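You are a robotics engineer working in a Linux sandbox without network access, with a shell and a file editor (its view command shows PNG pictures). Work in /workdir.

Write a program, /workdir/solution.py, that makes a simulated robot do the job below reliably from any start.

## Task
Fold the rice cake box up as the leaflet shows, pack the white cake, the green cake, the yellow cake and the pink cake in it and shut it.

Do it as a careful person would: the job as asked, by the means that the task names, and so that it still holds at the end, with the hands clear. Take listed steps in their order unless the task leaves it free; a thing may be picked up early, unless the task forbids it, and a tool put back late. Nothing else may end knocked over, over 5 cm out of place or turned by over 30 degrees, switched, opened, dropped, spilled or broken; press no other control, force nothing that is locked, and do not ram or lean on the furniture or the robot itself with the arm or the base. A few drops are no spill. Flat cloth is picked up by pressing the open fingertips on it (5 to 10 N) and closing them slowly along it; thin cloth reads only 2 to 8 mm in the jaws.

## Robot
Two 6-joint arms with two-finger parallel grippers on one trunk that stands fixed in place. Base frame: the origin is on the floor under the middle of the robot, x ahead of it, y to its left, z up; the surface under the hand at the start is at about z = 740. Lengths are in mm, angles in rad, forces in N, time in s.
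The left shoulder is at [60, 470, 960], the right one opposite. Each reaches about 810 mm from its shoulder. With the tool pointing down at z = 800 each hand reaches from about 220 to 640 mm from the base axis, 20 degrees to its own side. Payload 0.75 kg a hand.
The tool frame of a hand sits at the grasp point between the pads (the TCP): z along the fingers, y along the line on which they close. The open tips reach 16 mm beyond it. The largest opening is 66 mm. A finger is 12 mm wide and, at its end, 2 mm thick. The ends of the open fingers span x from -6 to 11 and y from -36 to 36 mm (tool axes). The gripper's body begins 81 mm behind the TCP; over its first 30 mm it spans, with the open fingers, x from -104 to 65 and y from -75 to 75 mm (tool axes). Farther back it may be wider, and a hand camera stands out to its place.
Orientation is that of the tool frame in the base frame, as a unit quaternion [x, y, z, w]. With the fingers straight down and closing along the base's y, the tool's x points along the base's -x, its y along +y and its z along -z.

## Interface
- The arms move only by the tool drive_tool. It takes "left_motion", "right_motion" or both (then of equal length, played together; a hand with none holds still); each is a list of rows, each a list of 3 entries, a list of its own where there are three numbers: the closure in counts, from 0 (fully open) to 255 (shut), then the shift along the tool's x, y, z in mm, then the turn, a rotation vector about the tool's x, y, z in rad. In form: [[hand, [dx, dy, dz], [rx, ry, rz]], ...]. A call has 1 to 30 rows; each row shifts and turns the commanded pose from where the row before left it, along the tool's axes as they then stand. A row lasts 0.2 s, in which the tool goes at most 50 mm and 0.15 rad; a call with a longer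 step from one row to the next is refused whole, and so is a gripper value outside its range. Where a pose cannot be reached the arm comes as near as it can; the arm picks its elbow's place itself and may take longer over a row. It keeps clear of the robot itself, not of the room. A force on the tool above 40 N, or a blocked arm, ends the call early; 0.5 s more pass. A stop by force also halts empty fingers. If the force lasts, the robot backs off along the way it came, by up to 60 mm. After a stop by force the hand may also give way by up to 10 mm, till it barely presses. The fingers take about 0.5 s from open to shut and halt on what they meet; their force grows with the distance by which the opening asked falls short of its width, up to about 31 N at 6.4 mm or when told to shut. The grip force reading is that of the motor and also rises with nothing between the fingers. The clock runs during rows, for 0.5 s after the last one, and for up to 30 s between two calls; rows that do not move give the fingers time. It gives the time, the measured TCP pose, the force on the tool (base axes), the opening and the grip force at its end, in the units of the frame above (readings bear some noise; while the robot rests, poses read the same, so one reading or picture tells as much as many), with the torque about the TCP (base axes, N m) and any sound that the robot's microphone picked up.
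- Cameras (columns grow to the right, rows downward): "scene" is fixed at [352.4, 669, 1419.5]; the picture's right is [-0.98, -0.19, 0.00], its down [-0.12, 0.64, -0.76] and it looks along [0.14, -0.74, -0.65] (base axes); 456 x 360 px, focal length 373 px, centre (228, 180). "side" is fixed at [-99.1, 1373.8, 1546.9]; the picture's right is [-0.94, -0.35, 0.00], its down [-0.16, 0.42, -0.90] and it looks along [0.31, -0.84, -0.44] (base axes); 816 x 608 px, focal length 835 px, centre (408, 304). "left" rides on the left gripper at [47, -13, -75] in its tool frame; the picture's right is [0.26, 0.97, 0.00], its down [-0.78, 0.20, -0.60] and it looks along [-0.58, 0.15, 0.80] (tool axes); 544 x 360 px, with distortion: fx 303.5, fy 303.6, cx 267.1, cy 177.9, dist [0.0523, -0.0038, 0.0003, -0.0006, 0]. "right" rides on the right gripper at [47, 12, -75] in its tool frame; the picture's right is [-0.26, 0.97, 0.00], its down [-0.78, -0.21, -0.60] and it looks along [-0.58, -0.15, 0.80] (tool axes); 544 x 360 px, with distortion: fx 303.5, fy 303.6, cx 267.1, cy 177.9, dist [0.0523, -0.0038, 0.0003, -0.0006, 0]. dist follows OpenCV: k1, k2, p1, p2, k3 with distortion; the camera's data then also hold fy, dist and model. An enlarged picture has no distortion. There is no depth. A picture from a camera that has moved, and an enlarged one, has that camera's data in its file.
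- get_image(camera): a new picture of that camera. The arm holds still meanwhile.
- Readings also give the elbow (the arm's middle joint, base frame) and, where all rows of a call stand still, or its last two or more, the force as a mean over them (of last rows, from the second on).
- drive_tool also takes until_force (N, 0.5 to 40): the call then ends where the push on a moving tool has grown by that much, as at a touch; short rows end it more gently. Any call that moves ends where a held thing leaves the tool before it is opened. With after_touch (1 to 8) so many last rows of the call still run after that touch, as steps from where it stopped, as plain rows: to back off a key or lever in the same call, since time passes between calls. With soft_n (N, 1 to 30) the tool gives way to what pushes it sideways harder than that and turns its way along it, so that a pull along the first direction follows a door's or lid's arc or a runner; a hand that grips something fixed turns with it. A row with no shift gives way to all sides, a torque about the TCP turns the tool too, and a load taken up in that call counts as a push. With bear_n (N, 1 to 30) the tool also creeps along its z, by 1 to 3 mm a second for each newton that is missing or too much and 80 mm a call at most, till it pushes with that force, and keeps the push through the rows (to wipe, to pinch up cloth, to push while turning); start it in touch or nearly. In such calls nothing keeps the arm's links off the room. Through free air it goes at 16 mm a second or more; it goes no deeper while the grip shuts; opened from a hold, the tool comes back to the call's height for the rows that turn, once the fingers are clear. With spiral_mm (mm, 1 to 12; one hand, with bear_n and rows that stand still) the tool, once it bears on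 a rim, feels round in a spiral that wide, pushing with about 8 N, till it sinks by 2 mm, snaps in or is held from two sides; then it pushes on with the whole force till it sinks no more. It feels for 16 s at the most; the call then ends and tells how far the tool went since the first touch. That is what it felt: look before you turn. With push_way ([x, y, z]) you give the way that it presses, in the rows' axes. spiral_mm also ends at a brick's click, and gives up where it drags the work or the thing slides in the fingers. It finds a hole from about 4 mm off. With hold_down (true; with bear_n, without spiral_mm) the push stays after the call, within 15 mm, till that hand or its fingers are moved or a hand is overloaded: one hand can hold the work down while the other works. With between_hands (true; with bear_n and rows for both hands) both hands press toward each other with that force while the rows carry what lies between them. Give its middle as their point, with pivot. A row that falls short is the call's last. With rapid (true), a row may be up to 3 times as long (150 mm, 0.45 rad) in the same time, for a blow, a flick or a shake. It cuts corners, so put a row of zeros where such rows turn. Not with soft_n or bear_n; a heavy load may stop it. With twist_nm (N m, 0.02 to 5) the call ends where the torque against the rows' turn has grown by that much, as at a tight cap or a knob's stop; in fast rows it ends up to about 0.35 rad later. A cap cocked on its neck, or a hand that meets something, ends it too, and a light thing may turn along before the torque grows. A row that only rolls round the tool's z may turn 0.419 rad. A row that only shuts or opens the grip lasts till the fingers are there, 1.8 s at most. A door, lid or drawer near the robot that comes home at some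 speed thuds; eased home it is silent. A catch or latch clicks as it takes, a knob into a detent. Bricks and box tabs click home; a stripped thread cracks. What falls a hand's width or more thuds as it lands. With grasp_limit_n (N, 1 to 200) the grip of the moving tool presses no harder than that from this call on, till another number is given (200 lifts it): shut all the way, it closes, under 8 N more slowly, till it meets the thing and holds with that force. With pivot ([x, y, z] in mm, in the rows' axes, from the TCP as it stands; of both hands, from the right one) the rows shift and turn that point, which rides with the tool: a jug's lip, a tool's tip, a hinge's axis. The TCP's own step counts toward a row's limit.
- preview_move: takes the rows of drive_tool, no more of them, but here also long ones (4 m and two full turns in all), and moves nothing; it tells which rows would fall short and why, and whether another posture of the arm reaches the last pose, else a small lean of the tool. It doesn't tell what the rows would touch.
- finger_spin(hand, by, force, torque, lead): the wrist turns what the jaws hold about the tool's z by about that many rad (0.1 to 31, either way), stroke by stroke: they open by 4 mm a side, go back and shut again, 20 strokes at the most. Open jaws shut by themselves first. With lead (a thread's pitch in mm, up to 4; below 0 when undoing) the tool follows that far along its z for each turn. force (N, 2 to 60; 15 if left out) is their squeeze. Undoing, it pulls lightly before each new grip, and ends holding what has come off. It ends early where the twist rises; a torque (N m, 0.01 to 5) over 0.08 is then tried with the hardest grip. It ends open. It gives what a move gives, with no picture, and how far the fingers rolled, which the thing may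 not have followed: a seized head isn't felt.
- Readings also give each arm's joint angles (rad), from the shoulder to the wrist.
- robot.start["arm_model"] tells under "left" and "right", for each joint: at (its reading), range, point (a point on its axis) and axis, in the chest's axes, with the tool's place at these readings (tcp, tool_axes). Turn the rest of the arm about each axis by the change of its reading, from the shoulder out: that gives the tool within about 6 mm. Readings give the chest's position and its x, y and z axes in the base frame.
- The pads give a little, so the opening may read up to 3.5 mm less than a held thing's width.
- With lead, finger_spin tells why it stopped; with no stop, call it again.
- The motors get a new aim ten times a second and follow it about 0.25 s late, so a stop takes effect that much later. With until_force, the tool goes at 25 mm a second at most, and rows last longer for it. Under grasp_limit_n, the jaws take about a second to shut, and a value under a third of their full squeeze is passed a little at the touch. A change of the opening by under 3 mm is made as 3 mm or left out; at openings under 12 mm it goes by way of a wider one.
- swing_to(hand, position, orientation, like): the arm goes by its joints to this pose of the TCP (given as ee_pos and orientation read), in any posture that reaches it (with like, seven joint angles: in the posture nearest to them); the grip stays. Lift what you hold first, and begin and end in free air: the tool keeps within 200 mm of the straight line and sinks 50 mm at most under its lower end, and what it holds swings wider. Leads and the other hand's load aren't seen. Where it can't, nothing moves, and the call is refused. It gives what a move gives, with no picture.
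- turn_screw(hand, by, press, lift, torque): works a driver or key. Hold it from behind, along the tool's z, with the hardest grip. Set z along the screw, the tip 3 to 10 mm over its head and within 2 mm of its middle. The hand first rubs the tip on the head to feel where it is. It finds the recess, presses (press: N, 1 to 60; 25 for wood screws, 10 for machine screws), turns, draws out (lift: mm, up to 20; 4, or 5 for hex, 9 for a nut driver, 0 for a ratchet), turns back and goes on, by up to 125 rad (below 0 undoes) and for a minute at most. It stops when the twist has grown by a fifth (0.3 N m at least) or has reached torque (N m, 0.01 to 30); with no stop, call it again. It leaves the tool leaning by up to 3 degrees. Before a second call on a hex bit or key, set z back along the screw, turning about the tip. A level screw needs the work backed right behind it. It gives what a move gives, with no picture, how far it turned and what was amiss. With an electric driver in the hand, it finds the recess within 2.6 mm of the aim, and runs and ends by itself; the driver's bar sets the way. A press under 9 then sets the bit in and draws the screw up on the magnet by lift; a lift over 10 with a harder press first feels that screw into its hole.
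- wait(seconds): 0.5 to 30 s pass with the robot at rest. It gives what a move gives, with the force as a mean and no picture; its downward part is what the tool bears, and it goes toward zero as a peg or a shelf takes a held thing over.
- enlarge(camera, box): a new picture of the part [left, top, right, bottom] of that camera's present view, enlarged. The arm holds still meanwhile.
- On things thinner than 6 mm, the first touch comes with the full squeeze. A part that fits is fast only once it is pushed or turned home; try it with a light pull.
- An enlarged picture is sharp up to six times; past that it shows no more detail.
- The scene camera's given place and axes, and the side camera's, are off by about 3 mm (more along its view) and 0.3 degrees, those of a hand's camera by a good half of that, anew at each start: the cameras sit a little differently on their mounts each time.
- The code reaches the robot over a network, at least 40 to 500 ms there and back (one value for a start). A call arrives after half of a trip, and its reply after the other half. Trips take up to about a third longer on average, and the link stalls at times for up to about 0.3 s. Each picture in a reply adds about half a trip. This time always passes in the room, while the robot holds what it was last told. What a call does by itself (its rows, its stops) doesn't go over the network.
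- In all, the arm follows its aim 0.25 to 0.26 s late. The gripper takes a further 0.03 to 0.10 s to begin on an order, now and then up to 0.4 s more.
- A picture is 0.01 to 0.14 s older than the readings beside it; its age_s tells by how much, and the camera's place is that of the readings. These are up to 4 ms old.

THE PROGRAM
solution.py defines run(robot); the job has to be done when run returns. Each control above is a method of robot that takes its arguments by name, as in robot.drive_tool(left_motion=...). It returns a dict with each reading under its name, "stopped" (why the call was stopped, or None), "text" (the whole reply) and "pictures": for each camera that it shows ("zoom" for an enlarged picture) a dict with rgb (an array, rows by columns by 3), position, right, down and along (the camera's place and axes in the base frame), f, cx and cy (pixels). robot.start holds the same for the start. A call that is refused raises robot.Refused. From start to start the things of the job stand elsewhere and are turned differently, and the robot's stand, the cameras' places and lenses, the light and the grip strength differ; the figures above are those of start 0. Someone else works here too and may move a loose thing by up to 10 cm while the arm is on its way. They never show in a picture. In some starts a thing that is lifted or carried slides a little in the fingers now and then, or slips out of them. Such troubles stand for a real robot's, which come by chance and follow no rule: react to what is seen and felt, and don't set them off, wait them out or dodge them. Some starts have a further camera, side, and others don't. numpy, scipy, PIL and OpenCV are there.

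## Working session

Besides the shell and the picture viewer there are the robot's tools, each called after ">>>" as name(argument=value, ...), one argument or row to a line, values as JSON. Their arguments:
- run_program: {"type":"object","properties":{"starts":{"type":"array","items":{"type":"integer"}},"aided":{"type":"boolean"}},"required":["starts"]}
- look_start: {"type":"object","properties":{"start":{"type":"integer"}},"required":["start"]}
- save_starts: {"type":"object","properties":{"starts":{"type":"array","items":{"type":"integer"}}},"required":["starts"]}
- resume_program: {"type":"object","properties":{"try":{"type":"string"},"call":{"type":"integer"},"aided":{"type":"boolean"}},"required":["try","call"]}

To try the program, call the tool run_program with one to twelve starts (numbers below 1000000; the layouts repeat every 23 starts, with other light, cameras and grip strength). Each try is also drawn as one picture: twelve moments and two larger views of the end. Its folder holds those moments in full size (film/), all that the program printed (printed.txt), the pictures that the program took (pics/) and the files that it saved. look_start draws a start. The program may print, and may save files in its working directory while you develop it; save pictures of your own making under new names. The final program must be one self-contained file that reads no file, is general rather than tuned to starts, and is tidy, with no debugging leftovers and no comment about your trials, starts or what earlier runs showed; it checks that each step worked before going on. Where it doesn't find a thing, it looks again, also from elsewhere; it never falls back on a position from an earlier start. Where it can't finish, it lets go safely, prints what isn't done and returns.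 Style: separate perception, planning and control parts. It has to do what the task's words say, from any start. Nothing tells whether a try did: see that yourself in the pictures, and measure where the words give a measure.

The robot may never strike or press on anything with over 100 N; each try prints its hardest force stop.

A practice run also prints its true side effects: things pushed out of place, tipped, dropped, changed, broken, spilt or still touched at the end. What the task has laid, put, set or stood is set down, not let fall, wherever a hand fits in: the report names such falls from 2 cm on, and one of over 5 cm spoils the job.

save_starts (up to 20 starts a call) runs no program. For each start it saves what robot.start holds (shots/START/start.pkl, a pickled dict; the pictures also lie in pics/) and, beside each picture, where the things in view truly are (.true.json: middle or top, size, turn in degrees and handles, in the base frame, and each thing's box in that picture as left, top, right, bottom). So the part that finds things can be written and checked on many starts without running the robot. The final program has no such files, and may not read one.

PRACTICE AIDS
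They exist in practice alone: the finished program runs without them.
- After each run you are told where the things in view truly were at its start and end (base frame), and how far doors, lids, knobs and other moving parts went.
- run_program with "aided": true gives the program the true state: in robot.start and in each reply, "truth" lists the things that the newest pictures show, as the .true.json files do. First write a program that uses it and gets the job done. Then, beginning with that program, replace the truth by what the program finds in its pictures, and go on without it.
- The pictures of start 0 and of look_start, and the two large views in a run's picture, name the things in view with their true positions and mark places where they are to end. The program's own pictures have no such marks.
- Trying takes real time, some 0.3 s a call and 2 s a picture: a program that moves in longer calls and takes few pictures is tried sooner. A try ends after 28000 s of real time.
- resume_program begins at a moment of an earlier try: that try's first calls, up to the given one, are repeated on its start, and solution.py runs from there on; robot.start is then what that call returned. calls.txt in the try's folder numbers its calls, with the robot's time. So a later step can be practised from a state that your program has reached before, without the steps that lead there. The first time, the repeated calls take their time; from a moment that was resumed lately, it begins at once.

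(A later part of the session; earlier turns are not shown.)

View /tmp/m.png

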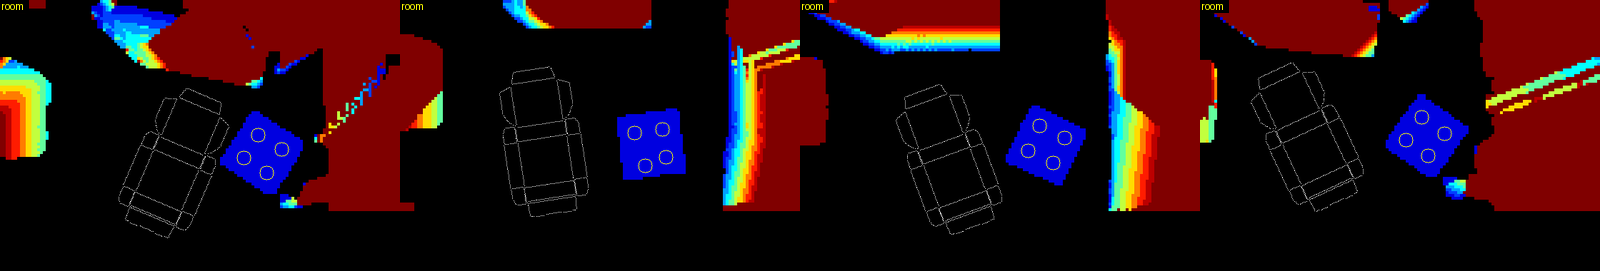

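```bash
cd /workdir; wc -l src/*.py dev/harness.py; cat src/p1_model.py
```

```text
   323 src/p1_model.py
   471 src/p2_perception.py
   498 src/p3_planning.py
   246 src/p4_control.py
   509 src/p5_job.py
   126 dev/harness.py
  2173 total
"""Folds the rice cake box, packs the four cakes into it and shuts the lid.

Lengths are in mm, forces in N and angles in degrees, except joint angles, which are in rad.
The box frame has u towards the lid, v to the left of that and z up from the table.

Parts: models of the box and the arms, perception, planning, control, and the job itself.
"""
import itertools
import re
from collections import namedtuple
from functools import partial

import cv2
import numpy as np
from scipy import ndimage
from scipy.spatial import cKDTree
from scipy.spatial.transform import Rotation

TABLE = 740.0
HANDS = ("left", "right")
CAKES = ("white", "green", "yellow", "pink")
CAKE_SIZE = (49.0, 49.0, 30.0)
BOARD_THICKNESS = 12.0


class Failure(Exception):
    """A step that cannot be done."""


# ======================================================================================
# Geometry
# ======================================================================================

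U, V, UP = np.eye(3)


def vec(*x):
    return np.array(x, float)


def unit(v):
    return v / (np.linalg.norm(v, axis=-1, keepdims=True) + 1e-12)


def dot(a, b):
    return np.sum(a * b, axis=-1)


def sind(a):
    return np.sin(np.radians(a))


def cosd(a):
    return np.cos(np.radians(a))


def rotation(rotvec):
    return cv2.Rodrigues(np.asarray(rotvec, float))[0]


def rotvec_of(R):
    return Rotation.from_matrix(R).as_rotvec()


def turn(axis, degrees):
    return rotation(axis * np.radians(degrees))


def axes(z, y):
    """The rotation with this z axis and a y axis as near to y as may be."""
    z = unit(z)
    y = unit(y - z * (y @ z))
    return np.column_stack([np.cross(y, z), y, z])


def frame(R, origin):
    T = np.eye(4)
    T[:3, :3], T[:3, 3] = R, origin
    return T


def inverse(T):
    return frame(T[:3, :3].T, -T[:3, :3].T @ T[:3, 3])


def apply(T, points):
    return np.asarray(points, float) @ T[:3, :3].T + T[:3, 3]


def apply_each(frames, points):
    return np.einsum("nij,nj->ni", frames[:, :3, :3], points) + frames[:, :3, 3]


def about(R, centre):
    return frame(R, centre - R @ centre)


def nudge(x):
    """The motion given by a shift and a rotation vector."""
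    return frame(rotation(x[3:]), x[:3])


def twists(R, centre):
    """Twists of unit shifts along, and unit turns about, the axes R through centre."""
    return np.block([[R.T, np.zeros((3, 3))], [np.cross(centre, R.T), R.T]])


def on_table(x, y, heading):
    """The frame, or an array of frames, of a thing that lies on the table."""
    T = np.zeros(np.shape(x) + (4, 4))
    T[..., 0, 0] = T[..., 1, 1] = cosd(heading)
    T[..., 1, 0], T[..., 0, 1] = sind(heading), -sind(heading)
    T[..., 0, 3], T[..., 1, 3], T[..., 2, 3] = x, y, TABLE
    T[..., 2, 2] = T[..., 3, 3] = 1
    return T


def place_of(T):
    """x, y and heading of a frame."""
    return vec(T[0, 3], T[1, 3], np.degrees(np.arctan2(T[1, 0], T[0, 0])))


# ======================================================================================
# Model of the box: rigid panels on hinges
# ======================================================================================

CARD = 3.0
Panel = namedtuple("Panel", "parent pivot axis outline creases")
Edges = namedtuple("Edges", "panel parent point along outward")
Silhouette = namedtuple("Silhouette", "panel local point along across on_table")


def box_panels():
    panels = {}

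    def add(name, parent, pivot, axis, outline, creases):
        panels[name] = Panel(parent, vec(*pivot, CARD / 2), vec(*axis, 0), np.array(outline, float), creases)

    def both_ways(half):
        return half + [(u, -v) for u, v in reversed(half)]

    add("base", None, (0, 0), (1, 0), both_ways([(-81.8, 86.5), (81.5, 86.5)]), (0, 1, 2, 3))
    add("front", "base", (-81.8, 0), (0, 1), both_ways([(-130.8, 88), (-81.8, 88)]), (1, 3))
    add("top", "front", (-130.8, 0), (0, 1), both_ways([(-137.9, 84.5), (-130.8, 84.5)]), (1, 3))
    add("inner", "top", (-137.9, 0), (0, 1), both_ways(
        [(-184.5, 29.5), (-187.5, 31.5), (-187.5, 64), (-184.5, 66), (-184.5, 81.5), (-137.9, 84.5)]), (5,))
    add("back", "base", (81.5, 0), (0, -1), both_ways([(81.5, 87), (130.7, 87)]), (1, 3))
    add("lid", "back", (130.7, 0), (0, -1), both_ways([(130.7, 82.4), (283.5, 82.4)]), (0, 1, 2, 3))
    add("flap", "lid", (283.5, 0), (0, -1), both_ways([(283.5, 77.2), (324.3, 66)]), (3,))
    side = [(-78.2, 86.5), (-78.2, 135.8), (78.2, 135.8), (78.2, 86.5)]
    front_ear = [(-78.2, 89.7), (-138.2, 89.7), (-138.2, 123.8), (-118, 134), (-78.2, 134)]
    back_ear = [(78.2, 89.7), (134.5, 89.7), (134.5, 124), (114.7, 134), (78.2, 134)]
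    wing = [(137.3, 82), (139, 90), (144, 98.5), (153, 106.5), (166, 115), (182, 123.6), (260.5, 123.6), (276.5, 82)]
    for sign, word in ((1, "left"), (-1, "right")):
        mirror, wall = vec(1, sign), word + " side"
        add(wall, "base", (0, sign * 86.5), (sign, 0), side * mirror, (0, 2, 3))
        add(word + " front ear", wall, (-78.2, 0), (0, 1), front_ear * mirror, (4,))
        add(word + " back ear", wall, (78.2, 0), (0, -1), back_ear * mirror, (4,))
        add(word + " wing", "lid", (0, sign * 82), (sign, 0), wing * mirror, (7,))
    return panels


PANELS = box_panels()
NAMES = list(PANELS)
HINGES = NAMES[1:]


def edge_samples(spacing=5.0):
    """Points along the cut edges (parent -1) and along each panel's own crease."""
    rows = []
    for index, panel in enumerate(PANELS.values()):
        starts, ends = panel.outline, np.roll(panel.outline, -1, axis=0)
        winding = np.sign(np.sum(starts[:, 0] * ends[:, 1] - starts[:, 1] * ends[:, 0]))
        for i, (a, b) in enumerate(zip(starts, ends)):
            length, along = np.linalg.norm(b - a), vec(*unit(b - a), 0)
            off_hinge = np.linalg.norm(np.cross(vec(*(a + b) / 2, CARD / 2) - panel.pivot, panel.axis))
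            crease = i in panel.creases
            if length < 6 or (crease and (panel.parent is None or off_hinge > 0.1)):
                continue
            count = max(1, int(length / spacing))
            for j in range(count):
                point = vec(*a, CARD / 2) + along * (1.5 + (length - 3) * (j + 0.5) / count)
                parent = NAMES.index(panel.parent) if crease else -1
                rows.append((index, parent, point, along, winding * np.cross(along, UP)))
    return Edges(*map(np.array, zip(*rows)))


def hangs_on(name, hinge):
    return name == hinge or (name != "base" and hangs_on(PANELS[name].parent, hinge))


EDGES = edge_samples()
MOVED_BY = np.array([[hangs_on(name, hinge) for hinge in HINGES] for name in NAMES], float)


def panel_frames(base, angles):
    """The frame of every panel, in the order of NAMES."""
    frames = {"base": base}
    for name in HINGES:
        panel = PANELS[name]
        frames[name] = frames[panel.parent] @ about(turn(panel.axis, angles.get(name, 0.0)), panel.pivot)
    return np.array(list(frames.values()))


def edge_points(frames):
    return apply_each(frames[EDGES.panel], EDGES.point)


def in_polygon(polygon, points):
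    a, b = polygon, np.roll(polygon, -1, axis=0)
    x, y = points[:, :1], points[:, 1:2]
    rise = np.where(np.abs(b[:, 1] - a[:, 1]) < 1e-9, 1e-9, b[:, 1] - a[:, 1])
    crossings = ((a[:, 1] > y) != (b[:, 1] > y)) & (x < a[:, 0] + (y - a[:, 1]) * (b[:, 0] - a[:, 0]) / rise)
    return crossings.sum(axis=1) % 2 == 1


def face_points(frames, spacing=10):
    """Points all over the box: along its edges and on a grid across its panels."""
    grid = np.mgrid[-190:330:spacing, -135:136:spacing, 3:4].reshape(3, -1).T
    faces = [apply(T, grid[in_polygon(panel.outline, grid)]) for T, panel in zip(frames, PANELS.values())]
    return np.vstack([edge_points(frames), *faces])


def first_hit(frames, eye, points, own):
    """Where each ray from the eye first meets a panel other than its own; 1 is at the point."""
    nearest = np.full(len(points), np.inf)
    for index, panel in enumerate(PANELS.values()):
        to_panel = inverse(frames[index])
        start = apply(to_panel, eye)
        rays = apply(to_panel, points) - start
        t = (CARD / 2 - start[2]) / np.where(np.abs(rays[:, 2]) < 1e-9, 1e-9, rays[:, 2])
        hit = (t > 0) & (own != index) & in_polygon(panel.outline, start[:2] + t[:, None] * rays[:, :2])
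        nearest[hit] = np.minimum(nearest[hit], t[hit])
    return nearest


def silhouette(eye, frames):
    """The edge samples that stand out against the table or against a panel well behind them."""
    R = frames[EDGES.panel, :3, :3]
    point = edge_points(frames)
    along, outward = (np.einsum("nij,nj->ni", R, d) for d in (EDGES.along, EDGES.outward))
    distance = np.linalg.norm(eye - point, axis=1)
    across = unit(np.cross(along, eye - point))
    across *= np.sign(dot(across, outward))[:, None]
    into_parent = np.einsum("nij,nj->ni", frames[EDGES.parent, :3, :3], EDGES.outward)
    cut = EDGES.parent < 0
    folded_away = (dot(into_parent, across) < -0.15) & (dot(outward, across) > 0.15)
    corner = R[:, :, 2] * np.sign(dot(R[:, :, 2], across))[:, None]
    shift = CARD / 2 * np.where(cut[:, None], corner, across)
    point = point + shift
    inside, beside, beyond = (first_hit(frames, eye, point + across * d, EDGES.panel) for d in (-1, 2.5, 6))
    keep = (cut | folded_away) & ((inside - 1) * distance > -5) & ((beside - 1) * distance > 8)
    local = EDGES.point + np.einsum("nji,nj->ni", R, shift)
    free = np.isinf(beside) & np.isinf(beyond)
    return Silhouette(*(a[keep] for a in (EDGES.panel, local, point, along, across, free)))


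# ======================================================================================
# Model of the arms
# ======================================================================================

JOINTS = [0, 1, 3, 4, 5, 6]
TIP = vec(0, 0, 16)
OPEN = 66.0
STAND_LOW, STAND_HIGH = vec(-400, -600, 793), vec(180, 600, 833)
HAND_BALLS = np.array([
    (0, 38, -8, 12), (0, -38, -8, 12), (3, 44, -50, 22), (3, -44, -50, 22), (3, 57, -97, 21), (3, -57, -97, 21),
    (3, 22, -97, 24), (3, -22, -97, 24), (45, 0, -76, 22), (-78, 0, -122, 30), (-6, 0, -145, 34), (0, 0, -200, 36),
], float)


def wrap(angle):
    return (angle + np.pi) % (2 * np.pi) - np.pi


class Arm:
    """Kinematics of one arm: a waist, two links and a spherical wrist."""

    def __init__(self, model, chest):
        self.limits = np.array(model["range"])[JOINTS]
        self.points = np.array(model["point"])[JOINTS] + chest
        self.axes = unit(np.array(model["axis"])[JOINTS])
        self.tool = frame(Rotation.from_matrix(np.array(model["tool_axes"]).T).as_matrix(), model["tcp"] + chest)
        self.tool, self.points, self.axes = self.chain(-np.array(model["at"])[JOINTS])
        self.shoulder, self.sense = self.points[1], np.sign(self.axes[0, 2])
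        upper = self.points[2] - self.shoulder
        self.upper, self.crank = np.linalg.norm(upper), np.arctan2(upper[0], upper[2])
        self.fore = np.linalg.norm(self.points[4] - self.points[2])
        self.hand = np.linalg.norm(self.tool[:3, 3] - self.points[4])

    def chain(self, q):
        """The tool frame, and a point on and the direction of every joint axis."""
        T, points, directions = np.eye(4), [], []
        for point, axis, angle in zip(self.points, self.axes, q):
            points.append(apply(T, point))
            directions.append(T[:3, :3] @ axis)
            T = T @ about(rotation(axis * angle), point)
        return T @ self.tool, np.array(points), np.array(directions)

    def forward(self, q):
        return self.chain(q)[0]

    def solve(self, tcp, R, bend):
        """Joint angles for any array of poses, with the wrist bent one way (+1) or the other (-1).

        Also gives the reach to spare and the middle of the forearm.
        """
        wrist = tcp - R[..., 2] * self.hand - self.shoulder
        distance = np.linalg.norm(wrist, axis=-1)
        waist = np.arctan2(wrist[..., 1], wrist[..., 0])
        line = np.arccos(wrist[..., 2] / distance)
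        excess = self.upper ** 2 - self.fore ** 2
        upper = line - np.arccos(np.clip((distance ** 2 + excess) / (2 * self.upper * distance), -1, 1))
        fore = line + np.arccos(np.clip((distance ** 2 - excess) / (2 * self.fore * distance), -1, 1))
        y = np.stack([-np.sin(waist), np.cos(waist), np.zeros_like(waist)], axis=-1)
        z = np.stack([np.cos(waist) * np.sin(fore), np.sin(waist) * np.sin(fore), np.cos(fore)], axis=-1)
        M = np.stack([np.cross(y, z), y, z], axis=-2) @ R
        roll = np.arctan2(bend * M[..., 1, 2], bend * M[..., 0, 2])
        pitch = bend * np.arccos(np.clip(M[..., 2, 2], -1, 1))
        twist = np.arctan2(bend * M[..., 2, 1], -bend * M[..., 2, 0])
        lift = upper - self.crank
        q = np.stack([self.sense * waist, lift, fore - lift, self.sense * roll, pitch, self.sense * twist], axis=-1)
        return q, self.upper + self.fore - distance, self.shoulder + wrist - z * self.fore / 3
```

```bash
cd /workdir; cat src/p4_control.py
```

```text
# ======================================================================================
# Control
# ======================================================================================

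STIFFNESS = vec(43, 265, 227, 10, 37, 10) * 1000
FRICTION = vec(5, 11, 10, 4, 3, 6) / 1000
FULL_SQUEEZE = 200
Servo = namedtuple("Servo", "q lead command gap load")


class Stopped(Exception):
    """A move that ended early."""


class Link:
    """The robot's controls and its latest readings."""

    def __init__(self, robot):
        self.robot, self.reading, self.clicks = robot, robot.start, 0

    def call(self, name, **arguments):
        reply = getattr(self.robot, name)(**arguments)
        if "left_ee_pos" in reply:
            self.reading = reply
        self.clicks += sum(line.count("click") for line in reply["text"].splitlines() if line.startswith("heard"))
        return reply

    def joints(self, hand):
        return np.array(self.reading[hand + "_joint angles"])[JOINTS]

    def pose(self, hand):
        return frame(Rotation.from_quat(self.reading[hand + "_orientation"]).as_matrix(), self.reading[hand + "_ee_pos"])


def capped(v, length):
    return v * min(1, length / (np.linalg.norm(v) + 1e-9))


def between(a, b, share):
    R = a.R @ rotation(rotvec_of(a.R.T @ b.R) * share)
    return Aim(a.tip + (b.tip - a.tip) * share, R, a.gap + (b.gap - a.gap) * share, a.load + (b.load - a.load) * share)


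class Hand:
    """One arm. Its aims are given in the frame of its work and hold for where the tool truly is.

    The joints are soft, so the command leads the aim by the joints' friction, their sag, and as
    much as they yield under the load that the aim asks for.
    """

    def __init__(self, name, link, tracker):
        self.name, self.link, self.tracker, self.arm = name, link, tracker, tracker.arms[name]
        self.frame, self.flip, self.sag = np.eye(4), 1, np.zeros(6)
        self.servo = self.at_rest(OPEN)

    def at_rest(self, gap):
        """The servo after a stop, when the measured pose has become the commanded one."""
        return Servo(self.link.joints(self.name), np.zeros(6), self.link.pose(self.name), gap, np.zeros(6))

    @property
    def gap(self):
        return self.link.reading[self.name + "_finger_gap"]

    @property
    def squeeze(self):
        return self.link.reading[self.name + "_grip_force"]

    @property
    def force(self):
        return np.array(self.link.reading[self.name + "_wrist_force"])

    @property
    def tool(self):
        return self.tracker.tool(self.name, self.link.joints(self.name))

    def in_work(self, tool, gap, load=np.zeros(6)):
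        return carried(Aim(apply(tool, TIP), flipped(tool[:3, :3], self.flip), gap, load), inverse(self.frame))

    @property
    def aim(self):
        return self.in_work(self.tracker.tool(self.name, self.servo.q), self.servo.gap, self.servo.load)

    def readings(self, aim, bend=None):
        tool = self.frame @ tool_of(aim, self.flip)
        return self.tracker.readings(self.name, tool, bend or (1 if self.servo.q[4] >= 0 else -1))

    def rows_for(self, a, b, step, spin, ramp):
        """How many rows it takes from one aim to the next."""
        joints = np.abs(self.readings(b) - self.readings(a)).max()
        return int(np.ceil(max(np.linalg.norm(b.tip - a.tip) / step, np.linalg.norm(rotvec_of(a.R.T @ b.R)) / spin,
                               np.linalg.norm((b.load - a.load)[:3]) / ramp, min(8, joints / 0.22), 1) - 1e-3))

    def row(self, servo, aim, steady):
        """The row that takes the servo on to this aim, and the servo after it."""
        q, load = self.readings(aim), carried(aim, self.frame).load
        lead = servo.lead if steady else np.clip(servo.lead + 3 * (q - servo.q), -FRICTION, FRICTION)
        tool, points, directions = self.arm.chain(q + self.tracker.state[Tracker.OFFSET[self.name]])
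        torque = np.cross(directions, apply(tool, TIP) - points) @ load[:3] + directions @ load[3:]
        move = inverse(servo.command) @ self.arm.forward(q + lead - self.sag + torque / STIFFNESS)
        shift, spin = capped(move[:3, 3], 49.5), capped(rotvec_of(move[:3, :3]), 0.149)
        closure = int(round(np.clip(255 * (1 - aim.gap / OPEN), 0, 255)))
        return ([closure, shift.tolist(), spin.tolist()],
                Servo(q, lead, servo.command @ frame(rotation(spin), shift), aim.gap, load))

    def go(self, *aims, **options):
        drive({self: aims}, **options)

    def ask(self, gap):
        """Makes the next move ask for this opening from its first row on."""
        self.servo = self.servo._replace(gap=gap)

    def grip(self, gap, rows=3, **options):
        self.ask(gap)
        self.go(self.aim, hold=rows - 1, **options)

    def pinch(self, way_in):
        """Comes down round a standing panel and takes it."""
        self.go(way_in[-2], learn=0.8)
        self.go(way_in[-1], step=15, learn=0.6)
        self.grip(0.0, grasp_limit_n=FULL_SQUEEZE)

    def release(self, gap=40.0, distance=60.0):
        """Stops pressing, lets go, and draws the fingers back along themselves."""
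        self.servo = self.servo._replace(load=np.zeros(6))
        self.grip(max(gap, self.servo.gap), 2, grasp_limit_n=FULL_SQUEEZE)
        self.go(backed(self.aim, distance), learn=0.6)

    def swing(self, q):
        tool = self.arm.forward(q)
        self.link.call("swing_to", hand=self.name, position=tool[:3, 3].tolist(), like=np.insert(q, 2, 0).tolist(),
                       orientation=Rotation.from_matrix(tool[:3, :3]).as_quat().tolist())
        self.servo = self.at_rest(self.servo.gap)


def subdivide(paths, step, spin, ramp):
    """The paths in rows of equal count, no row going or turning or pressing on by more than is given."""
    rows, last = {hand: [] for hand in paths}, {hand: hand.aim for hand in paths}
    for aims in zip(*paths.values()):
        aims = dict(zip(paths, aims))
        count = max(hand.rows_for(last[hand], aim, step, spin, ramp) for hand, aim in aims.items())
        for hand, aim in aims.items():
            rows[hand] += [between(last[hand], aim, (i + 1) / count) for i in range(count)]
        last = aims
    return rows


def drive(paths, step=30.0, spin=0.12, ramp=2.5, hold=0, learn=0.0, steady=False, laden=False, **options):
    """Takes one hand or both through their aims; raises Stopped where they are kept from it.

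    learn is the share of the joints' final error that counts as sag from then on. The card leaving
    the fingers ends the move only if it is laden.
    """
    pending = {hand: aims + aims[-1:] * hold for hand, aims in subdivide(paths, step, spin, ramp).items()}
    link = next(iter(paths)).link
    while all(pending.values()):
        motions = {}
        for hand, aims in pending.items():
            rows = motions[hand.name + "_motion"] = []
            for aim in aims[:30]:
                row, hand.servo = hand.row(hand.servo, aim, steady)
                rows.append(row)
        done, stop = len(rows), link.call("drive_tool", **motions, **options)["stopped"]
        if stop:
            for hand in paths:
                hand.servo = hand.at_rest(hand.servo.gap if "held thing left" in stop else min(hand.gap, hand.servo.gap))
            row = re.search(r"row (\d+)", stop)
            if laden or "held thing left" not in stop or not row:
                raise Stopped(stop)
            done = max(int(row.group(1)) - 1, 1)
        pending = {hand: aims[done:] for hand, aims in pending.items()}
    for hand in paths:
        hand.sag = np.clip(hand.sag + learn * (link.joints(hand.name) - hand.servo.q), -0.08, 0.08)


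class Stroke:
    """Plays a Straddle. The squeeze is kept up by asking for a narrower opening at every push."""

    NARROWER = 3.3

    def __init__(self, hand, way):
        self.hand, self.way, self.lean, self.ask = hand, way, way.level, OPEN
        self.press = 23.0 if way.angle < 45 else 16.0

    def seat(self):
        hand, way = self.hand, self.way
        seated = way.aim(way.level, OPEN, OPEN)
        hand.go(way.over(way.edge + 10), learn=0.8)
        hand.go(way.over(max(way.edge - 12, 8)), shifted(seated, 8 * UP), step=15, learn=0.8)
        hand.go(seated, way.aim(way.level, OPEN, OPEN, self.press), step=4, ramp=5)

    def push(self, lean, span, ask, squeeze, press=None, share=1.0, wait=1, **options):
        self.lean, self.ask = lean, ask
        self.hand.ask(ask)
        aim = self.way.aim(lean, span, ask, press or self.press, share)
        self.hand.go(*[self.hand.aim] * wait, aim, spin=0.149, ramp=12, grasp_limit_n=squeeze, **options)

    def pry(self):
        """Lifts the edge of a panel that lies on the table; gives the fold reached."""
        hand, span, untouched = self.hand, self.way.span, self.way.angle < 2.5
        squeeze, self.ask = 11 if untouched else 7, span - 5
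        for count, lean in enumerate((-4, -3, -2.2, -1.5) if untouched else (-3.1, -2, -1)):
            self.push(lean, span + 1, self.ask - self.NARROWER, squeeze, wait=0, hold=2 if count else 4, steady=untouched)
            if hand.gap < span + 1.5:
                break
        for count, lean in enumerate((12, 22, 30, 38)):
            gap, press = hand.gap, np.interp(lean, (15, 36), (self.press, 18))
            self.push(lean, gap - 0.7, self.ask - self.NARROWER, 7 if count else squeeze, press, wait=2 if count else 0)
            if hand.squeeze < 1.5 and hand.gap < gap - 3.5:
                return 20.0
        return 50.0

    def fold(self, target):
        """Folds a raised panel over towards the standing finger; gives the fold reached."""
        hand, way = self.hand, self.way
        most = next((lean for lean in range(26, 38) if way.limit(lean) >= target + 6), 38)
        goal = way.gap_at(min(target, way.limit(most)), most)
        self.push(way.level, way.span - (3 if way.angle > 40 else 0), way.span - 7, 7, wait=0, hold=3)
        first, stalls = hand.gap, 0
        for _ in range(14):
            gap = hand.gap
            slack, ask = gap - self.ask < 2.5, max(goal - 1.5, min(self.ask - self.NARROWER, gap - 9))
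            self.press += np.clip(22 - hand.force[2], -6, 0)
            self.push(min(most, self.lean + 9), ask if slack else gap - 2, ask, 7 if gap > first - 16 else 13)
            stalls = stalls + 1 if self.lean >= most and gap - hand.gap < 1.5 else 0
            if self.lean >= most and (hand.gap < goal + 0.5 or stalls >= 2):
                break
        if way.depth > 36 and 115 < way.fold_at(hand.gap, self.lean) < target - 6:
            self.bear_down(target)
        return way.fold_at(hand.gap, self.lean)

    def bear_down(self, target):
        """Rolls the load from the standing finger over to the one that lies on the panel."""
        hand, way = self.hand, self.way
        for lean, share in zip(np.linspace(self.lean, 20, 4)[1:], (0.2, -0.5, -1.0)):
            self.push(lean, hand.gap - 1, max(way.gap_at(target, 20) - 2, hand.gap - 7), 13, 22.0, share, hold=1)

    def leave(self):
        hand, way, gap = self.hand, self.way, self.hand.gap
        path = [shifted(way.aim(self.lean, gap, gap + 4), 3 * UP)]
        for k in np.linspace(0, 1, 6)[1:]:
            opening = gap + 4 + (OPEN - 4 - gap) * min(1, 1.2 * k)
            path.append(shifted(way.aim(self.lean * (1 - k), gap + (OPEN - gap) * k, opening), 5 * UP))
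        hand.ask(gap)
        hand.go(*path, way.over(way.crease.width + 24), spin=0.149, ramp=20, grasp_limit_n=FULL_SQUEEZE)
```

```bash
cd /workdir; cat src/p3_planning.py
```

```text
# ======================================================================================
# Planning: the ways to work the box, in its own frame
# ======================================================================================

Aim = namedtuple("Aim", "tip R gap load", defaults=(OPEN, np.zeros(6)))
Aim.__doc__ = "The middle between the fingertips, the tool's axes, the opening asked and the wrench to exert."


def pressing(force, at=np.zeros(3)):
    """The wrench of a downward force that acts this far from the middle between the fingertips."""
    return np.r_[-force * UP, np.cross(at, -force * UP)]


def carried(aim, T):
    R = T[:3, :3]
    return Aim(apply(T, aim.tip), R @ aim.R, aim.gap, np.r_[R @ aim.load[:3], R @ aim.load[3:]])


def shifted(aim, shift):
    return aim._replace(tip=aim.tip + shift)


def backed(aim, distance):
    return shifted(aim, -distance * aim.R[:, 2])


def flipped(R, flip):
    return R * vec(flip, flip, 1)


def aim_of(tool):
    return Aim(apply(tool, TIP), tool[:3, :3])


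def tool_of(aim, flip=1):
    return frame(flipped(aim.R, flip), aim.tip - aim.R @ TIP)


def ray(angle):
    """A direction in the u-z plane, counted from the front upwards."""
    return vec(-cosd(angle), sind(angle))


class Crease:
    def __init__(self, u, v, out, width):
        self.hinge, self.out, self.width = vec(u, v, CARD / 2), out, width

    def ray(self, angle):
        return cosd(angle) * self.out + sind(angle) * UP

    def tool(self, lean):
        return axes(-self.ray(90 + lean), self.ray(lean))

    def pinch(self, angle, radius, gap):
        return Aim(self.hinge + radius * self.ray(angle), self.tool(angle - 90), gap)

    def way_in(self, angle):
        """Over the standing panel, close to its edge, and round it."""
        return [self.pinch(angle, radius, 42.0) for radius in (82, 59, 26)]


FRONT_WALL = Crease(-78.3, 10, -U, 49.3)


class Way:
    """One way of doing a task. keys holds some aims of each hand that it uses, from its approach on."""

    flips = bends = (1, -1)
    keys = {}


class Straddle(Way):
    """One finger stands on the card beside a crease while the other raises the panel by its edge."""

    CREASES = {
        "left side": Crease(0, 86.5, V, 49.3), "right side": Crease(0, -86.5, -V, 49.3),
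        "left wing": Crease(221, 82, V, 41.6), "right wing": Crease(221, -82, -V, 41.6),
        "flap": Crease(283.5, 0, U, 40.8),
    }
    SPLAY = 4.5

    @classmethod
    def ways(cls, name, angles):
        return [cls(hand, cls.CREASES[name], angles[name]) for hand in HANDS]

    def __init__(self, hand, crease, angle):
        self.crease, self.angle, self.flat = crease, angle, angle < 9
        width = crease.width
        self.depth = min(16, 60 - width) if self.flat else min(width + 2, 61 - width * cosd(angle))
        self.span = self.depth + width * cosd(angle)
        self.edge = max(width * sind(angle), 4)
        self.level = -3.1 if angle < 30 else 0.0
        self.keys = {hand: [self.over(max(62, self.edge + 28))]
                     + [self.aim(lean, span, OPEN) for lean, span in ((-4, 66), (12, 58), (25, 45), (38, 30))]}

    def aim(self, lean, span, gap, press=0.0, share=1.0):
        """The hand leaning about its standing finger, which takes the press as far as share says."""
        half = span / 2 * self.crease.ray(lean)
        stand = self.crease.hinge - self.depth * self.crease.out + CARD / 2 * UP
        return Aim(stand + half, self.crease.tool(lean), gap, pressing(press, -(0.4 if lean < 0 else share) * half))

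    def over(self, height):
        wide = np.clip(self.depth - 10, 0, 10) * self.crease.out
        return shifted(self.aim(self.level, OPEN, OPEN), height * UP + wide)

    def limit(self, lean):
        """The fold at which the panel's edge meets the standing finger."""
        face = lean + self.SPLAY
        sine = (self.depth * cosd(face) - CARD / 2 * sind(face) - 1.2) / self.crease.width
        return 90 + face + np.degrees(np.arcsin(np.clip(sine, -1, 1)))

    def gap_at(self, fold, lean):
        return (self.depth * sind(fold) + CARD / 2 * (1 + cosd(fold))) / sind(fold - lean)

    def fold_at(self, gap, lean):
        out, up = gap * cosd(lean) - self.depth, CARD / 2 + gap * sind(lean)
        by_tip = np.degrees(np.arctan2(up, out) + np.arcsin(min(1, CARD / 2 / np.hypot(out, up))))
        if by_tip > 90 + lean + self.SPLAY:
            return min(by_tip, self.limit(lean))
        cosine = (gap - self.depth * cosd(lean)) / self.crease.width
        return lean + self.SPLAY + np.degrees(np.arccos(np.clip(cosine, -1, 1)))


def spring_back(fold):
    """Where a panel comes to rest after this fold."""
    return max(0.0, 0.61 * (fold - 17))


class EarRoll(Way):
    """The hand pinches an ear from above and rolls it round its crease."""

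    @classmethod
    def ways(cls, name, angles):
        return [cls(hand, name, angles) for hand in HANDS]

    def __init__(self, hand, name, angles):
        ear, side = PANELS[name], 1 if name.startswith("left") else -1
        wall = panel_frames(np.eye(4), angles)[NAMES.index(ear.parent)]
        self.hinge = apply(wall, ear.pivot + side * 116.5 * V)
        self.up, self.out, self.inward = side * wall[:3, 1], np.sign(ear.pivot[0]) * wall[:3, 0], wall[:3, 2]
        self.angle = angles[name]
        self.keys = {hand: [self.aim(self.angle, 36.0, 48)] + [self.aim(a) for a in np.linspace(self.angle, 165, 5)]}

    def aim(self, angle, gap=0.0, height=0.0):
        along, across = (cosd(a) * self.out + sind(a) * self.inward for a in (angle, angle + 90))
        return Aim(self.hinge + 45 * along + height * self.up, axes(-self.up, across), gap)


class FrontRoll(Way):
    """The left hand holds the box by its left wall while the right rolls the front wall up and over."""

    flips = (1,)
    WALL = Crease(10, 86.5, V, 49.3)
    FOOT, TOP, INNER = vec(-81.8, 1.5), vec(-81.8, 50.5), vec(-74.7, 50.5)

    @classmethod
    def ways(cls, angles):
        return [cls(angles["left side"])]

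    def __init__(self, wall_angle):
        self.way_in = self.WALL.way_in(wall_angle)
        self.over = self.lifter((-198, 70))
        self.keys = {"left": self.way_in + [self.hold(0), self.hold(8)],
                     "right": [self.over, self.lifter((-190, 9)), self.raising(49), *self.curling()[3::4],
                               self.entering()[0], self.entering()[4], self.clamp(0), backed(self.clamp(-2), 70)]}

    def hold(self, tilt):
        """The left hand's aim with the front of the box raised by this angle."""
        return carried(self.WALL.pinch(90, 26, 0.0), about(turn(V, tilt), vec(81.5, 0, 0)))

    @staticmethod
    def jaws(point, lean, gap, finger, pitch, v):
        """The right hand with the tip of its front (-1) or back (+1) finger at this point of the u-z plane."""
        across = vec(cosd(lean), 0, sind(lean))
        along = vec(sind(lean), 0, -cosd(lean)) * cosd(pitch) + V * sind(pitch)
        tip = vec(point[0], v, point[1] + 5.5 * sind(pitch))
        return Aim(tip - finger * gap / 2 * across, axes(along, -across), gap)

    def lifter(self, point, lean=10.0, gap=OPEN):
        return self.jaws(point, lean, gap, -1, 17, -42)

    def tucker(self, point, lean, gap, press=0.0):
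        return self.jaws(point + vec(3, 0), lean, gap, 1, 21, -45)._replace(load=pressing(press))

    def raising(self, angle):
        """The edge of the three front panels rides on the front finger."""
        lean, gap = np.interp(angle, (31, 61), (10, 24)), np.interp(angle, (37, 61), (OPEN, 46))
        edge = self.FOOT + 105 * ray(angle) + CARD / 2 * ray(angle - 90)
        return self.lifter(edge - (30 - angle / 25) * ray(85.5 - lean), lean, gap)

    def curling(self):
        """The front finger goes round the three creases, one after the other."""
        points = [self.FOOT + 78 * ray(a) for a in (70, 78, 86, 94)]
        points += [self.TOP + r * ray(a) for a, r in ((120, 31), (135, 33), (150, 36), (165, 39))]
        points += [self.INNER + r * ray(a) for a, r in ((180, 34), (195, 35), (205, 36))]
        return [self.lifter(point, 24, 46.0) for point in points]

    def leaving(self):
        points = (-42, 52), (-50, 68), (-75, 80), (-110, 76), (-145, 72), (-150, 115)
        return [self.lifter(point, 24, 46.0) for point in points]

    def entering(self):
        """The back finger pushes the curled panels over and comes to lie on the inner wall."""
        stages = (((-145, 118), 22, 50), ((-145, 72), 22, 50), ((-110, 74), 23, 56), ((-82, 77), 25, 60),
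                  ((-58, 75), 25, 60), ((-44, 64), 25, 62))
        return [self.tucker(*stage) for stage in stages] + [self.tucking(180, 22, 0, slack=7)]

    def tucking(self, angle, lean, press, slack=2):
        """The back finger on the inner wall at this angle, the front finger just outside the front wall."""
        point = self.INNER + 39 * ray(angle) + CARD / 2 * ray(angle - 90)
        return self.tucker(point, lean, (point[0] + 83.3 + slack) / cosd(lean), press)

    def clamp(self, lean, press=0.0):
        return self.tucker((-70, 15), lean, 13.0, press)._replace(gap=0.0)


class TipBack(Way):
    """A hand takes the front wall and tips the empty box onto its back, which creases the back wall."""

    @classmethod
    def ways(cls, angles):
        return [cls(hand) for hand in HANDS]

    def __init__(self, hand):
        self.way_in = FRONT_WALL.way_in(90)
        self.keys = {hand: self.way_in + [self.aim(angle) for angle in (25, 50, 75, 97)]}

    def aim(self, angle, press=0.0):
        tipped = about(turn(V, max(angle - 92, 0)), vec(130.7, 0, 0)) @ about(turn(V, min(angle, 92)), vec(81.5, 0, 1.5))
        return carried(FRONT_WALL.pinch(90, 26, 0.0), tipped)._replace(load=pressing(press))


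class Slide(Way):
    """A hand moves the box along a route: by its front wall once that is locked, else by pressing its base."""

    def __init__(self, hand, locked, moves):
        on_base = Aim(vec(10, 0, CARD), axes(-UP, V))
        self.way_in = FRONT_WALL.way_in(90) if locked else [shifted(on_base, height * UP) for height in (80, 12, 0)]
        self.keys = {hand: self.way_in + [carried(self.way_in[-1], move) for move in moves]
                     + [carried(self.way_in[0], moves[-1])]}


GRIP_HEIGHT = 13.0
SLOTS = {"white": (36, 33.5), "green": (-21, 33.5), "yellow": (36, -33.5), "pink": (-21, -33.5)}


def cake_grip(centre, yaw, pitch):
    """Open jaws round a cake whose underside has this middle, leaning forward by pitch."""
    ahead = vec(cosd(yaw), sind(yaw), 0)
    return Aim(centre + GRIP_HEIGHT * UP, axes(ahead * sind(pitch) - UP * cosd(pitch), np.cross(UP, ahead)))


class Pick(Way):
    """The right hand takes a cake by two opposite faces; the aims are in the cake's frame."""

    flips = bends = (1,)

    def __init__(self, yaw, pitch):
        self.pitch, self.grip = pitch, cake_grip(np.zeros(3), yaw, pitch)
        self.keys = {"right": [backed(self.grip, 70), self.grip, shifted(self.grip, 50 * UP)]}


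class Place(Way):
    """The right hand sets cakes into their slots."""

    flips = bends = (1,)
    PITCHES = 13, 20, 27, 34, 41

    @classmethod
    def ways(cls, names, angles):
        return [cls(names, pitch) for pitch in cls.PITCHES[1:-1]]

    def __init__(self, names, pitch):
        self.pitch = pitch
        self.keys = {"right": [self.aim(name, height) for name in names for height in (66, 0)]}

    def aim(self, name, height, gap=0.0):
        return cake_grip(vec(*SLOTS[name], CARD + height), 0, self.pitch)._replace(gap=gap)


class Closing(Way):
    """The left hand folds the lid forward from behind; the right stops the box, then tucks the flap in."""

    flips = (1,)
    PITCH = 50.0

    @classmethod
    def ways(cls, angles):
        return [cls(angles["back"], angles["lid"])]

    def __init__(self, back, lid):
        self.back, self.lid = back, lid
        start = self.corner(back, lid)
        self.over, self.behind = self.pusher(start + vec(40, 90)), self.pusher(start + vec(28, 0))
        self.keys = {
            "left": [self.over, self.behind, self.raising()[-2], self.on_lid(70, 22, 44), self.on_lid(90, 84, 50),
                     self.away()[-1]],
            "right": [self.tucker(point) for point in ((-110, 100), (-87, 36), (-80, 125), (-50, 55), (-120, 150))],
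        }

    @staticmethod
    def lid_point(back, lid, radius, off=CARD / 2):
        """The point of the lid's outer face at this distance from its crease, in the u-z plane."""
        turned = 180 - back - lid
        return vec(81.5, CARD / 2) + 49.2 * ray(180 - back) + radius * ray(turned) + off * ray(turned + 90)

    def flap_point(self, lid, flap, radius):
        turned = 90 - lid - flap
        return self.lid_point(90, lid, 152.8, 0) + radius * ray(turned) + CARD / 2 * ray(turned + 90)

    def corner(self, back, lid=0.0):
        """Where the upper finger's tip is while the finger's back bears the lid's far crease."""
        return self.lid_point(back, lid, 152.8) - 28 * ray(180 - self.PITCH - 24)

    def pusher(self, point, press=0.0):
        """The open left hand with the tip of its upper finger at this point of the u-z plane."""
        across = vec(-sind(self.PITCH), 0, cosd(self.PITCH))
        along = vec(-cosd(self.PITCH), 0, -sind(self.PITCH)) * cosd(25) - V * sind(25)
        return Aim(vec(point[0], 0, point[1]) - OPEN / 2 * across, axes(along, -across), OPEN, pressing(press))

    @staticmethod
    def tucker(point, press=0.0):
        return Aim(vec(point[0], 0, point[1]), axes(vec(cosd(30), 0, -sind(30)), V), OPEN, pressing(press))

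    def on_lid(self, back, lid, radius, press=0.0):
        return self.pusher(self.lid_point(back, lid, radius), press)

    def raising(self):
        stages = np.linspace((self.back, self.lid), (75, 0), 5)
        return [self.pusher(self.corner(*stage)) for stage in stages] + [self.on_lid(68, 22, 120)]

    def away(self):
        return [self.pusher(self.lid_point(90, 84, 50) + shift) for shift in ((25, 25), (100, 120))]


# ======================================================================================
# Planning: postures, room to work in, and free moves
# ======================================================================================

Posture = namedtuple("Posture", "flip bend")
Plan = namedtuple("Plan", "margin index way postures")
TYPICAL = {**dict.fromkeys(HINGES, 0.0), "left side": 80, "right side": 80, "left wing": 60, "right wing": 60,
           "flap": 25, "back": 30}
FINGERTIP_BALLS = np.array([(0, y, 12, 4) for y in (-34, 0, 34)], float)
CAKE_BALLS = np.array([(x, y, 14, 16) for x in (-12, 12) for y in (-12, 12)], float)


def viewpoint(mount, eye, target):
    """The aim at which a hand's camera is at eye and looks at target."""
    along = unit(target - eye)
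    right = unit(np.cross(along, UP))
    return aim_of(frame(np.column_stack([right, np.cross(along, right), along]), eye) @ inverse(mount))


def ball_centres(tcp, R, balls):
    return tcp[..., None, :] + balls[:, :3] @ np.swapaxes(R, -1, -2)


class Planner:
    """Judges aims by their margin: the least of the reach, joint travel and clearance to spare."""

    ENOUGH, COMFORT, AMPLE = 7.0, 14.0, 22.0
    GRID = vec(14, 14, 6)

    def __init__(self, tracker, room):
        self.tracker, self.room = tracker, room

    def reach(self, hand, aims, frames, posture):
        """The margin of these aims in each of the frames, and the joint angles in degrees."""
        arm, R = self.tracker.arms[hand], frames[:, None, :3, :3]
        tools = np.array([tool_of(aim, posture.flip) for aim in aims])
        tcp, R = (R @ tools[:, :3, 3:])[..., 0] + frames[:, None, :3, 3], R @ tools[:, :3, :3]
        q, spare, forearm = arm.solve(tcp, R, posture.bend)
        q = np.degrees(np.unwrap(wrap(q - self.tracker.state[Tracker.OFFSET[hand]]), axis=1))
        low, high = np.degrees(arm.limits.T)
        travel = (np.minimum(q - low, high - q) - vec(4, 2, 4, 6, 5, 6)) * vec(2, 3, 2, 2, 2, 2)
        margin = np.minimum.reduce([travel.min(axis=2), 2 * (spare - 3), 2 * (np.abs(q[..., 4]) - 11)]).min(axis=1)
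        near = margin > -10
        balls = ball_centres(tcp[near], R[near], HAND_BALLS)
        clear = self.room.clearance(balls) - HAND_BALLS[:, 3]
        clear[..., 4:] = np.minimum(clear[..., 4:], balls[..., 4:, 2] - TABLE - HAND_BALLS[4:, 3])
        clear = np.minimum(clear.min(axis=2), self.room.clearance(forearm[near]) - 40).min(axis=1, initial=self.AMPLE)
        margin[near] = np.minimum(margin[near], clear)
        return margin, q

    def apart(self, way, frames):
        """How far the two wrists are from crossing each other."""
        if len(way.keys) < 2:
            return np.full(len(frames), self.AMPLE)
        left, right = (np.array([backed(aim, 216).tip for aim in way.keys[hand]]) @ frames[:, 1, :3].T for hand in HANDS)
        return left.min(axis=0) - right.max(axis=0) - 30

    def margins(self, ways, frames):
        """The margin of the best way in each of the frames."""
        def best(way, hand, part):
            return np.max([self.reach(hand, way.keys[hand], part, Posture(flip, bend))[0]
                           for flip in way.flips for bend in way.bends], axis=0)

        return np.concatenate([
            np.max([np.min([best(way, hand, part) for hand in way.keys] + [self.apart(way, part)], axis=0)
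                    for way in ways], axis=0)
            for part in np.array_split(frames, len(frames) // 2000 + 1)])

    def choose(self, ways, T):
        """The best of the ways in this frame, with a posture for each of its hands."""
        plans = []
        for index, way in enumerate(ways):
            margin, strain, postures = self.apart(way, T[None])[0], 0.0, {}
            for hand, aims in way.keys.items():
                options = []
                for posture in itertools.starmap(Posture, itertools.product(way.flips, way.bends)):
                    spare, q = self.reach(hand, aims, T[None], posture)
                    cost = np.abs(q[0]).mean(axis=0) @ vec(0, 0, 0, 0.02, 0, 0.01) + 4 * (posture.bend < 0)
                    options.append((spare[0] - cost, spare[0], cost, posture))
                _, spare, cost, postures[hand] = max(options)
                margin, strain = min(margin, spare), strain + cost
            plans.append((margin - strain, Plan(margin, index, way, postures)))
        return max(plans, key=lambda plan: plan[0])[1]

    def free_places(self):
        """A grid of places round the present one, and the steps that it takes to slide the box to each."""
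        here = place_of(self.tracker.box)
        places = here + self.GRID * (np.moveaxis(np.indices((47, 47, 51)), 0, -1) - (23, 23, 25))
        outline = edge_points(panel_frames(np.eye(4), self.tracker.angles))[::4]
        shoulders = np.array([arm.shoulder[:2] for arm in self.tracker.arms.values()])
        stretch = np.linalg.norm(places[..., None, :2] - shoulders, axis=-1).min(axis=-1)
        balance = places[..., 0] + np.minimum(0, 80 * cosd(places[..., 2]))
        start = 23, 23, 25
        free = (stretch <= max(560, stretch[start])) & (balance >= min(250, balance[start]))
        clear = np.zeros(free.shape)
        for k in range(free.shape[2]):
            frames = on_table(*places[:, :, k][free[:, :, k]].T)
            points = outline @ np.swapaxes(frames[:, :3, :3], 1, 2) + frames[:, None, :3, 3]
            clear[:, :, k][free[:, :, k]] = self.room.clearance(points).min(axis=1)
        free &= clear >= min(12, clear[start] - 1)
        steps, front = np.full(free.shape, np.inf), np.zeros(free.shape, bool)
        front[start] = True
        for count in itertools.count():
            steps[front] = count
            front = ndimage.maximum_filter(front, 3) & free & np.isinf(steps)
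            if not front.any():
                return places, steps

    def route(self, agenda):
        """Places to slide the box through, to where the first task and as many as may be of the next can be done."""
        places, steps = self.free_places()
        cells = np.argwhere(np.isfinite(steps))
        score = -0.7 * steps[tuple(cells.T)]
        for count, ways in enumerate(agenda):
            margin = self.margins(ways, on_table(*places[tuple(cells.T)].T))
            good = margin >= (self.COMFORT if count else min(self.COMFORT, margin.max() - 2))
            if not good.any():
                break
            cells, score = cells[good], (score + margin * 0.8 ** count)[good]
        goal, start = cells[score.argmax()], np.argwhere(steps == 0)[0]
        path, length = [goal], int(steps[tuple(goal)])
        for count in range(length - 1, -1, -1):
            options = np.argwhere(steps == count)
            options = options[np.abs(options - path[-1]).max(axis=1) <= 1]
            path.append(options[np.linalg.norm(options - start - (goal - start) * count / length, axis=1).argmin()])
        route = places[tuple(np.array(path[::-1]).T)]
        route[1:-1] = (route[:-2] + route[1:-1] + route[2:]) / 3
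        return route

    def passage(self, hand, start, goal, laden):
        """Tool frames from one set of joint readings to another, raised over whatever lies between."""
        count = int(np.abs(goal - start).max() / 0.08) + 2
        tools = np.array([self.tracker.tool(hand, q) for q in np.linspace(start, goal, count)])
        balls = np.vstack([HAND_BALLS, CAKE_BALLS if laden else FINGERTIP_BALLS])
        lifts = np.arange(0, 200, 6.0)
        points = ball_centres(tools[:, :3, 3], tools[:, :3, :3], balls) + lifts[:, None, None, None] * UP
        box = cKDTree(face_points(self.tracker.frames)).query(points, distance_upper_bound=60)[0]
        clear = (np.minimum.reduce([box, self.room.clearance(points), points[..., 2] - TABLE]) - balls[:, 3]).min(axis=2)
        blocked = clear < np.minimum(12, clear.max(axis=0) - 1)
        raised = tools.copy()
        raised[:, 2, 3] += ndimage.maximum_filter1d(((lifts + 6)[:, None] * blocked).max(axis=0), 3)
        return [*raised, tools[-1]]

    def tour(self, hand, mount, start, count):
        """High views of the blank from postures that differ as much as may be."""
        arm, side, views = self.tracker.arms[hand], 1 if hand == "left" else -1, []
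        for u, azimuth, elevation, distance in itertools.product((-80, 50, 180), range(-60, 61, 30), (42, 60, 78), (290, 370)):
            target = apply(self.tracker.box, u * U)
            ahead = turn(UP, azimuth) @ unit((target - arm.shoulder) * vec(1, 1, 0))
            aim = viewpoint(mount, target + distance * (sind(elevation) * UP - cosd(elevation) * ahead), target)
            margin, q = self.reach(hand, [aim], np.eye(4)[None], Posture(1, 1))
            x, y, z = aim.tip
            if margin[0] > self.COMFORT and z > TABLE + 150 and x < 480 and side * (y - 90) > -90 and y < 430:
                views.append((np.radians(q[0, 0]), aim))
        postures, chosen = [start], []
        while views and len(chosen) < count:
            novelty = [min(np.linalg.norm((q - seen) * vec(2, 2, 2, 1, 1, 0.6)) for seen in postures) for q, _ in views]
            q, aim = views.pop(int(np.argmax(novelty)))
            postures.append(q)
            chosen.append(aim)
        return chosen
```

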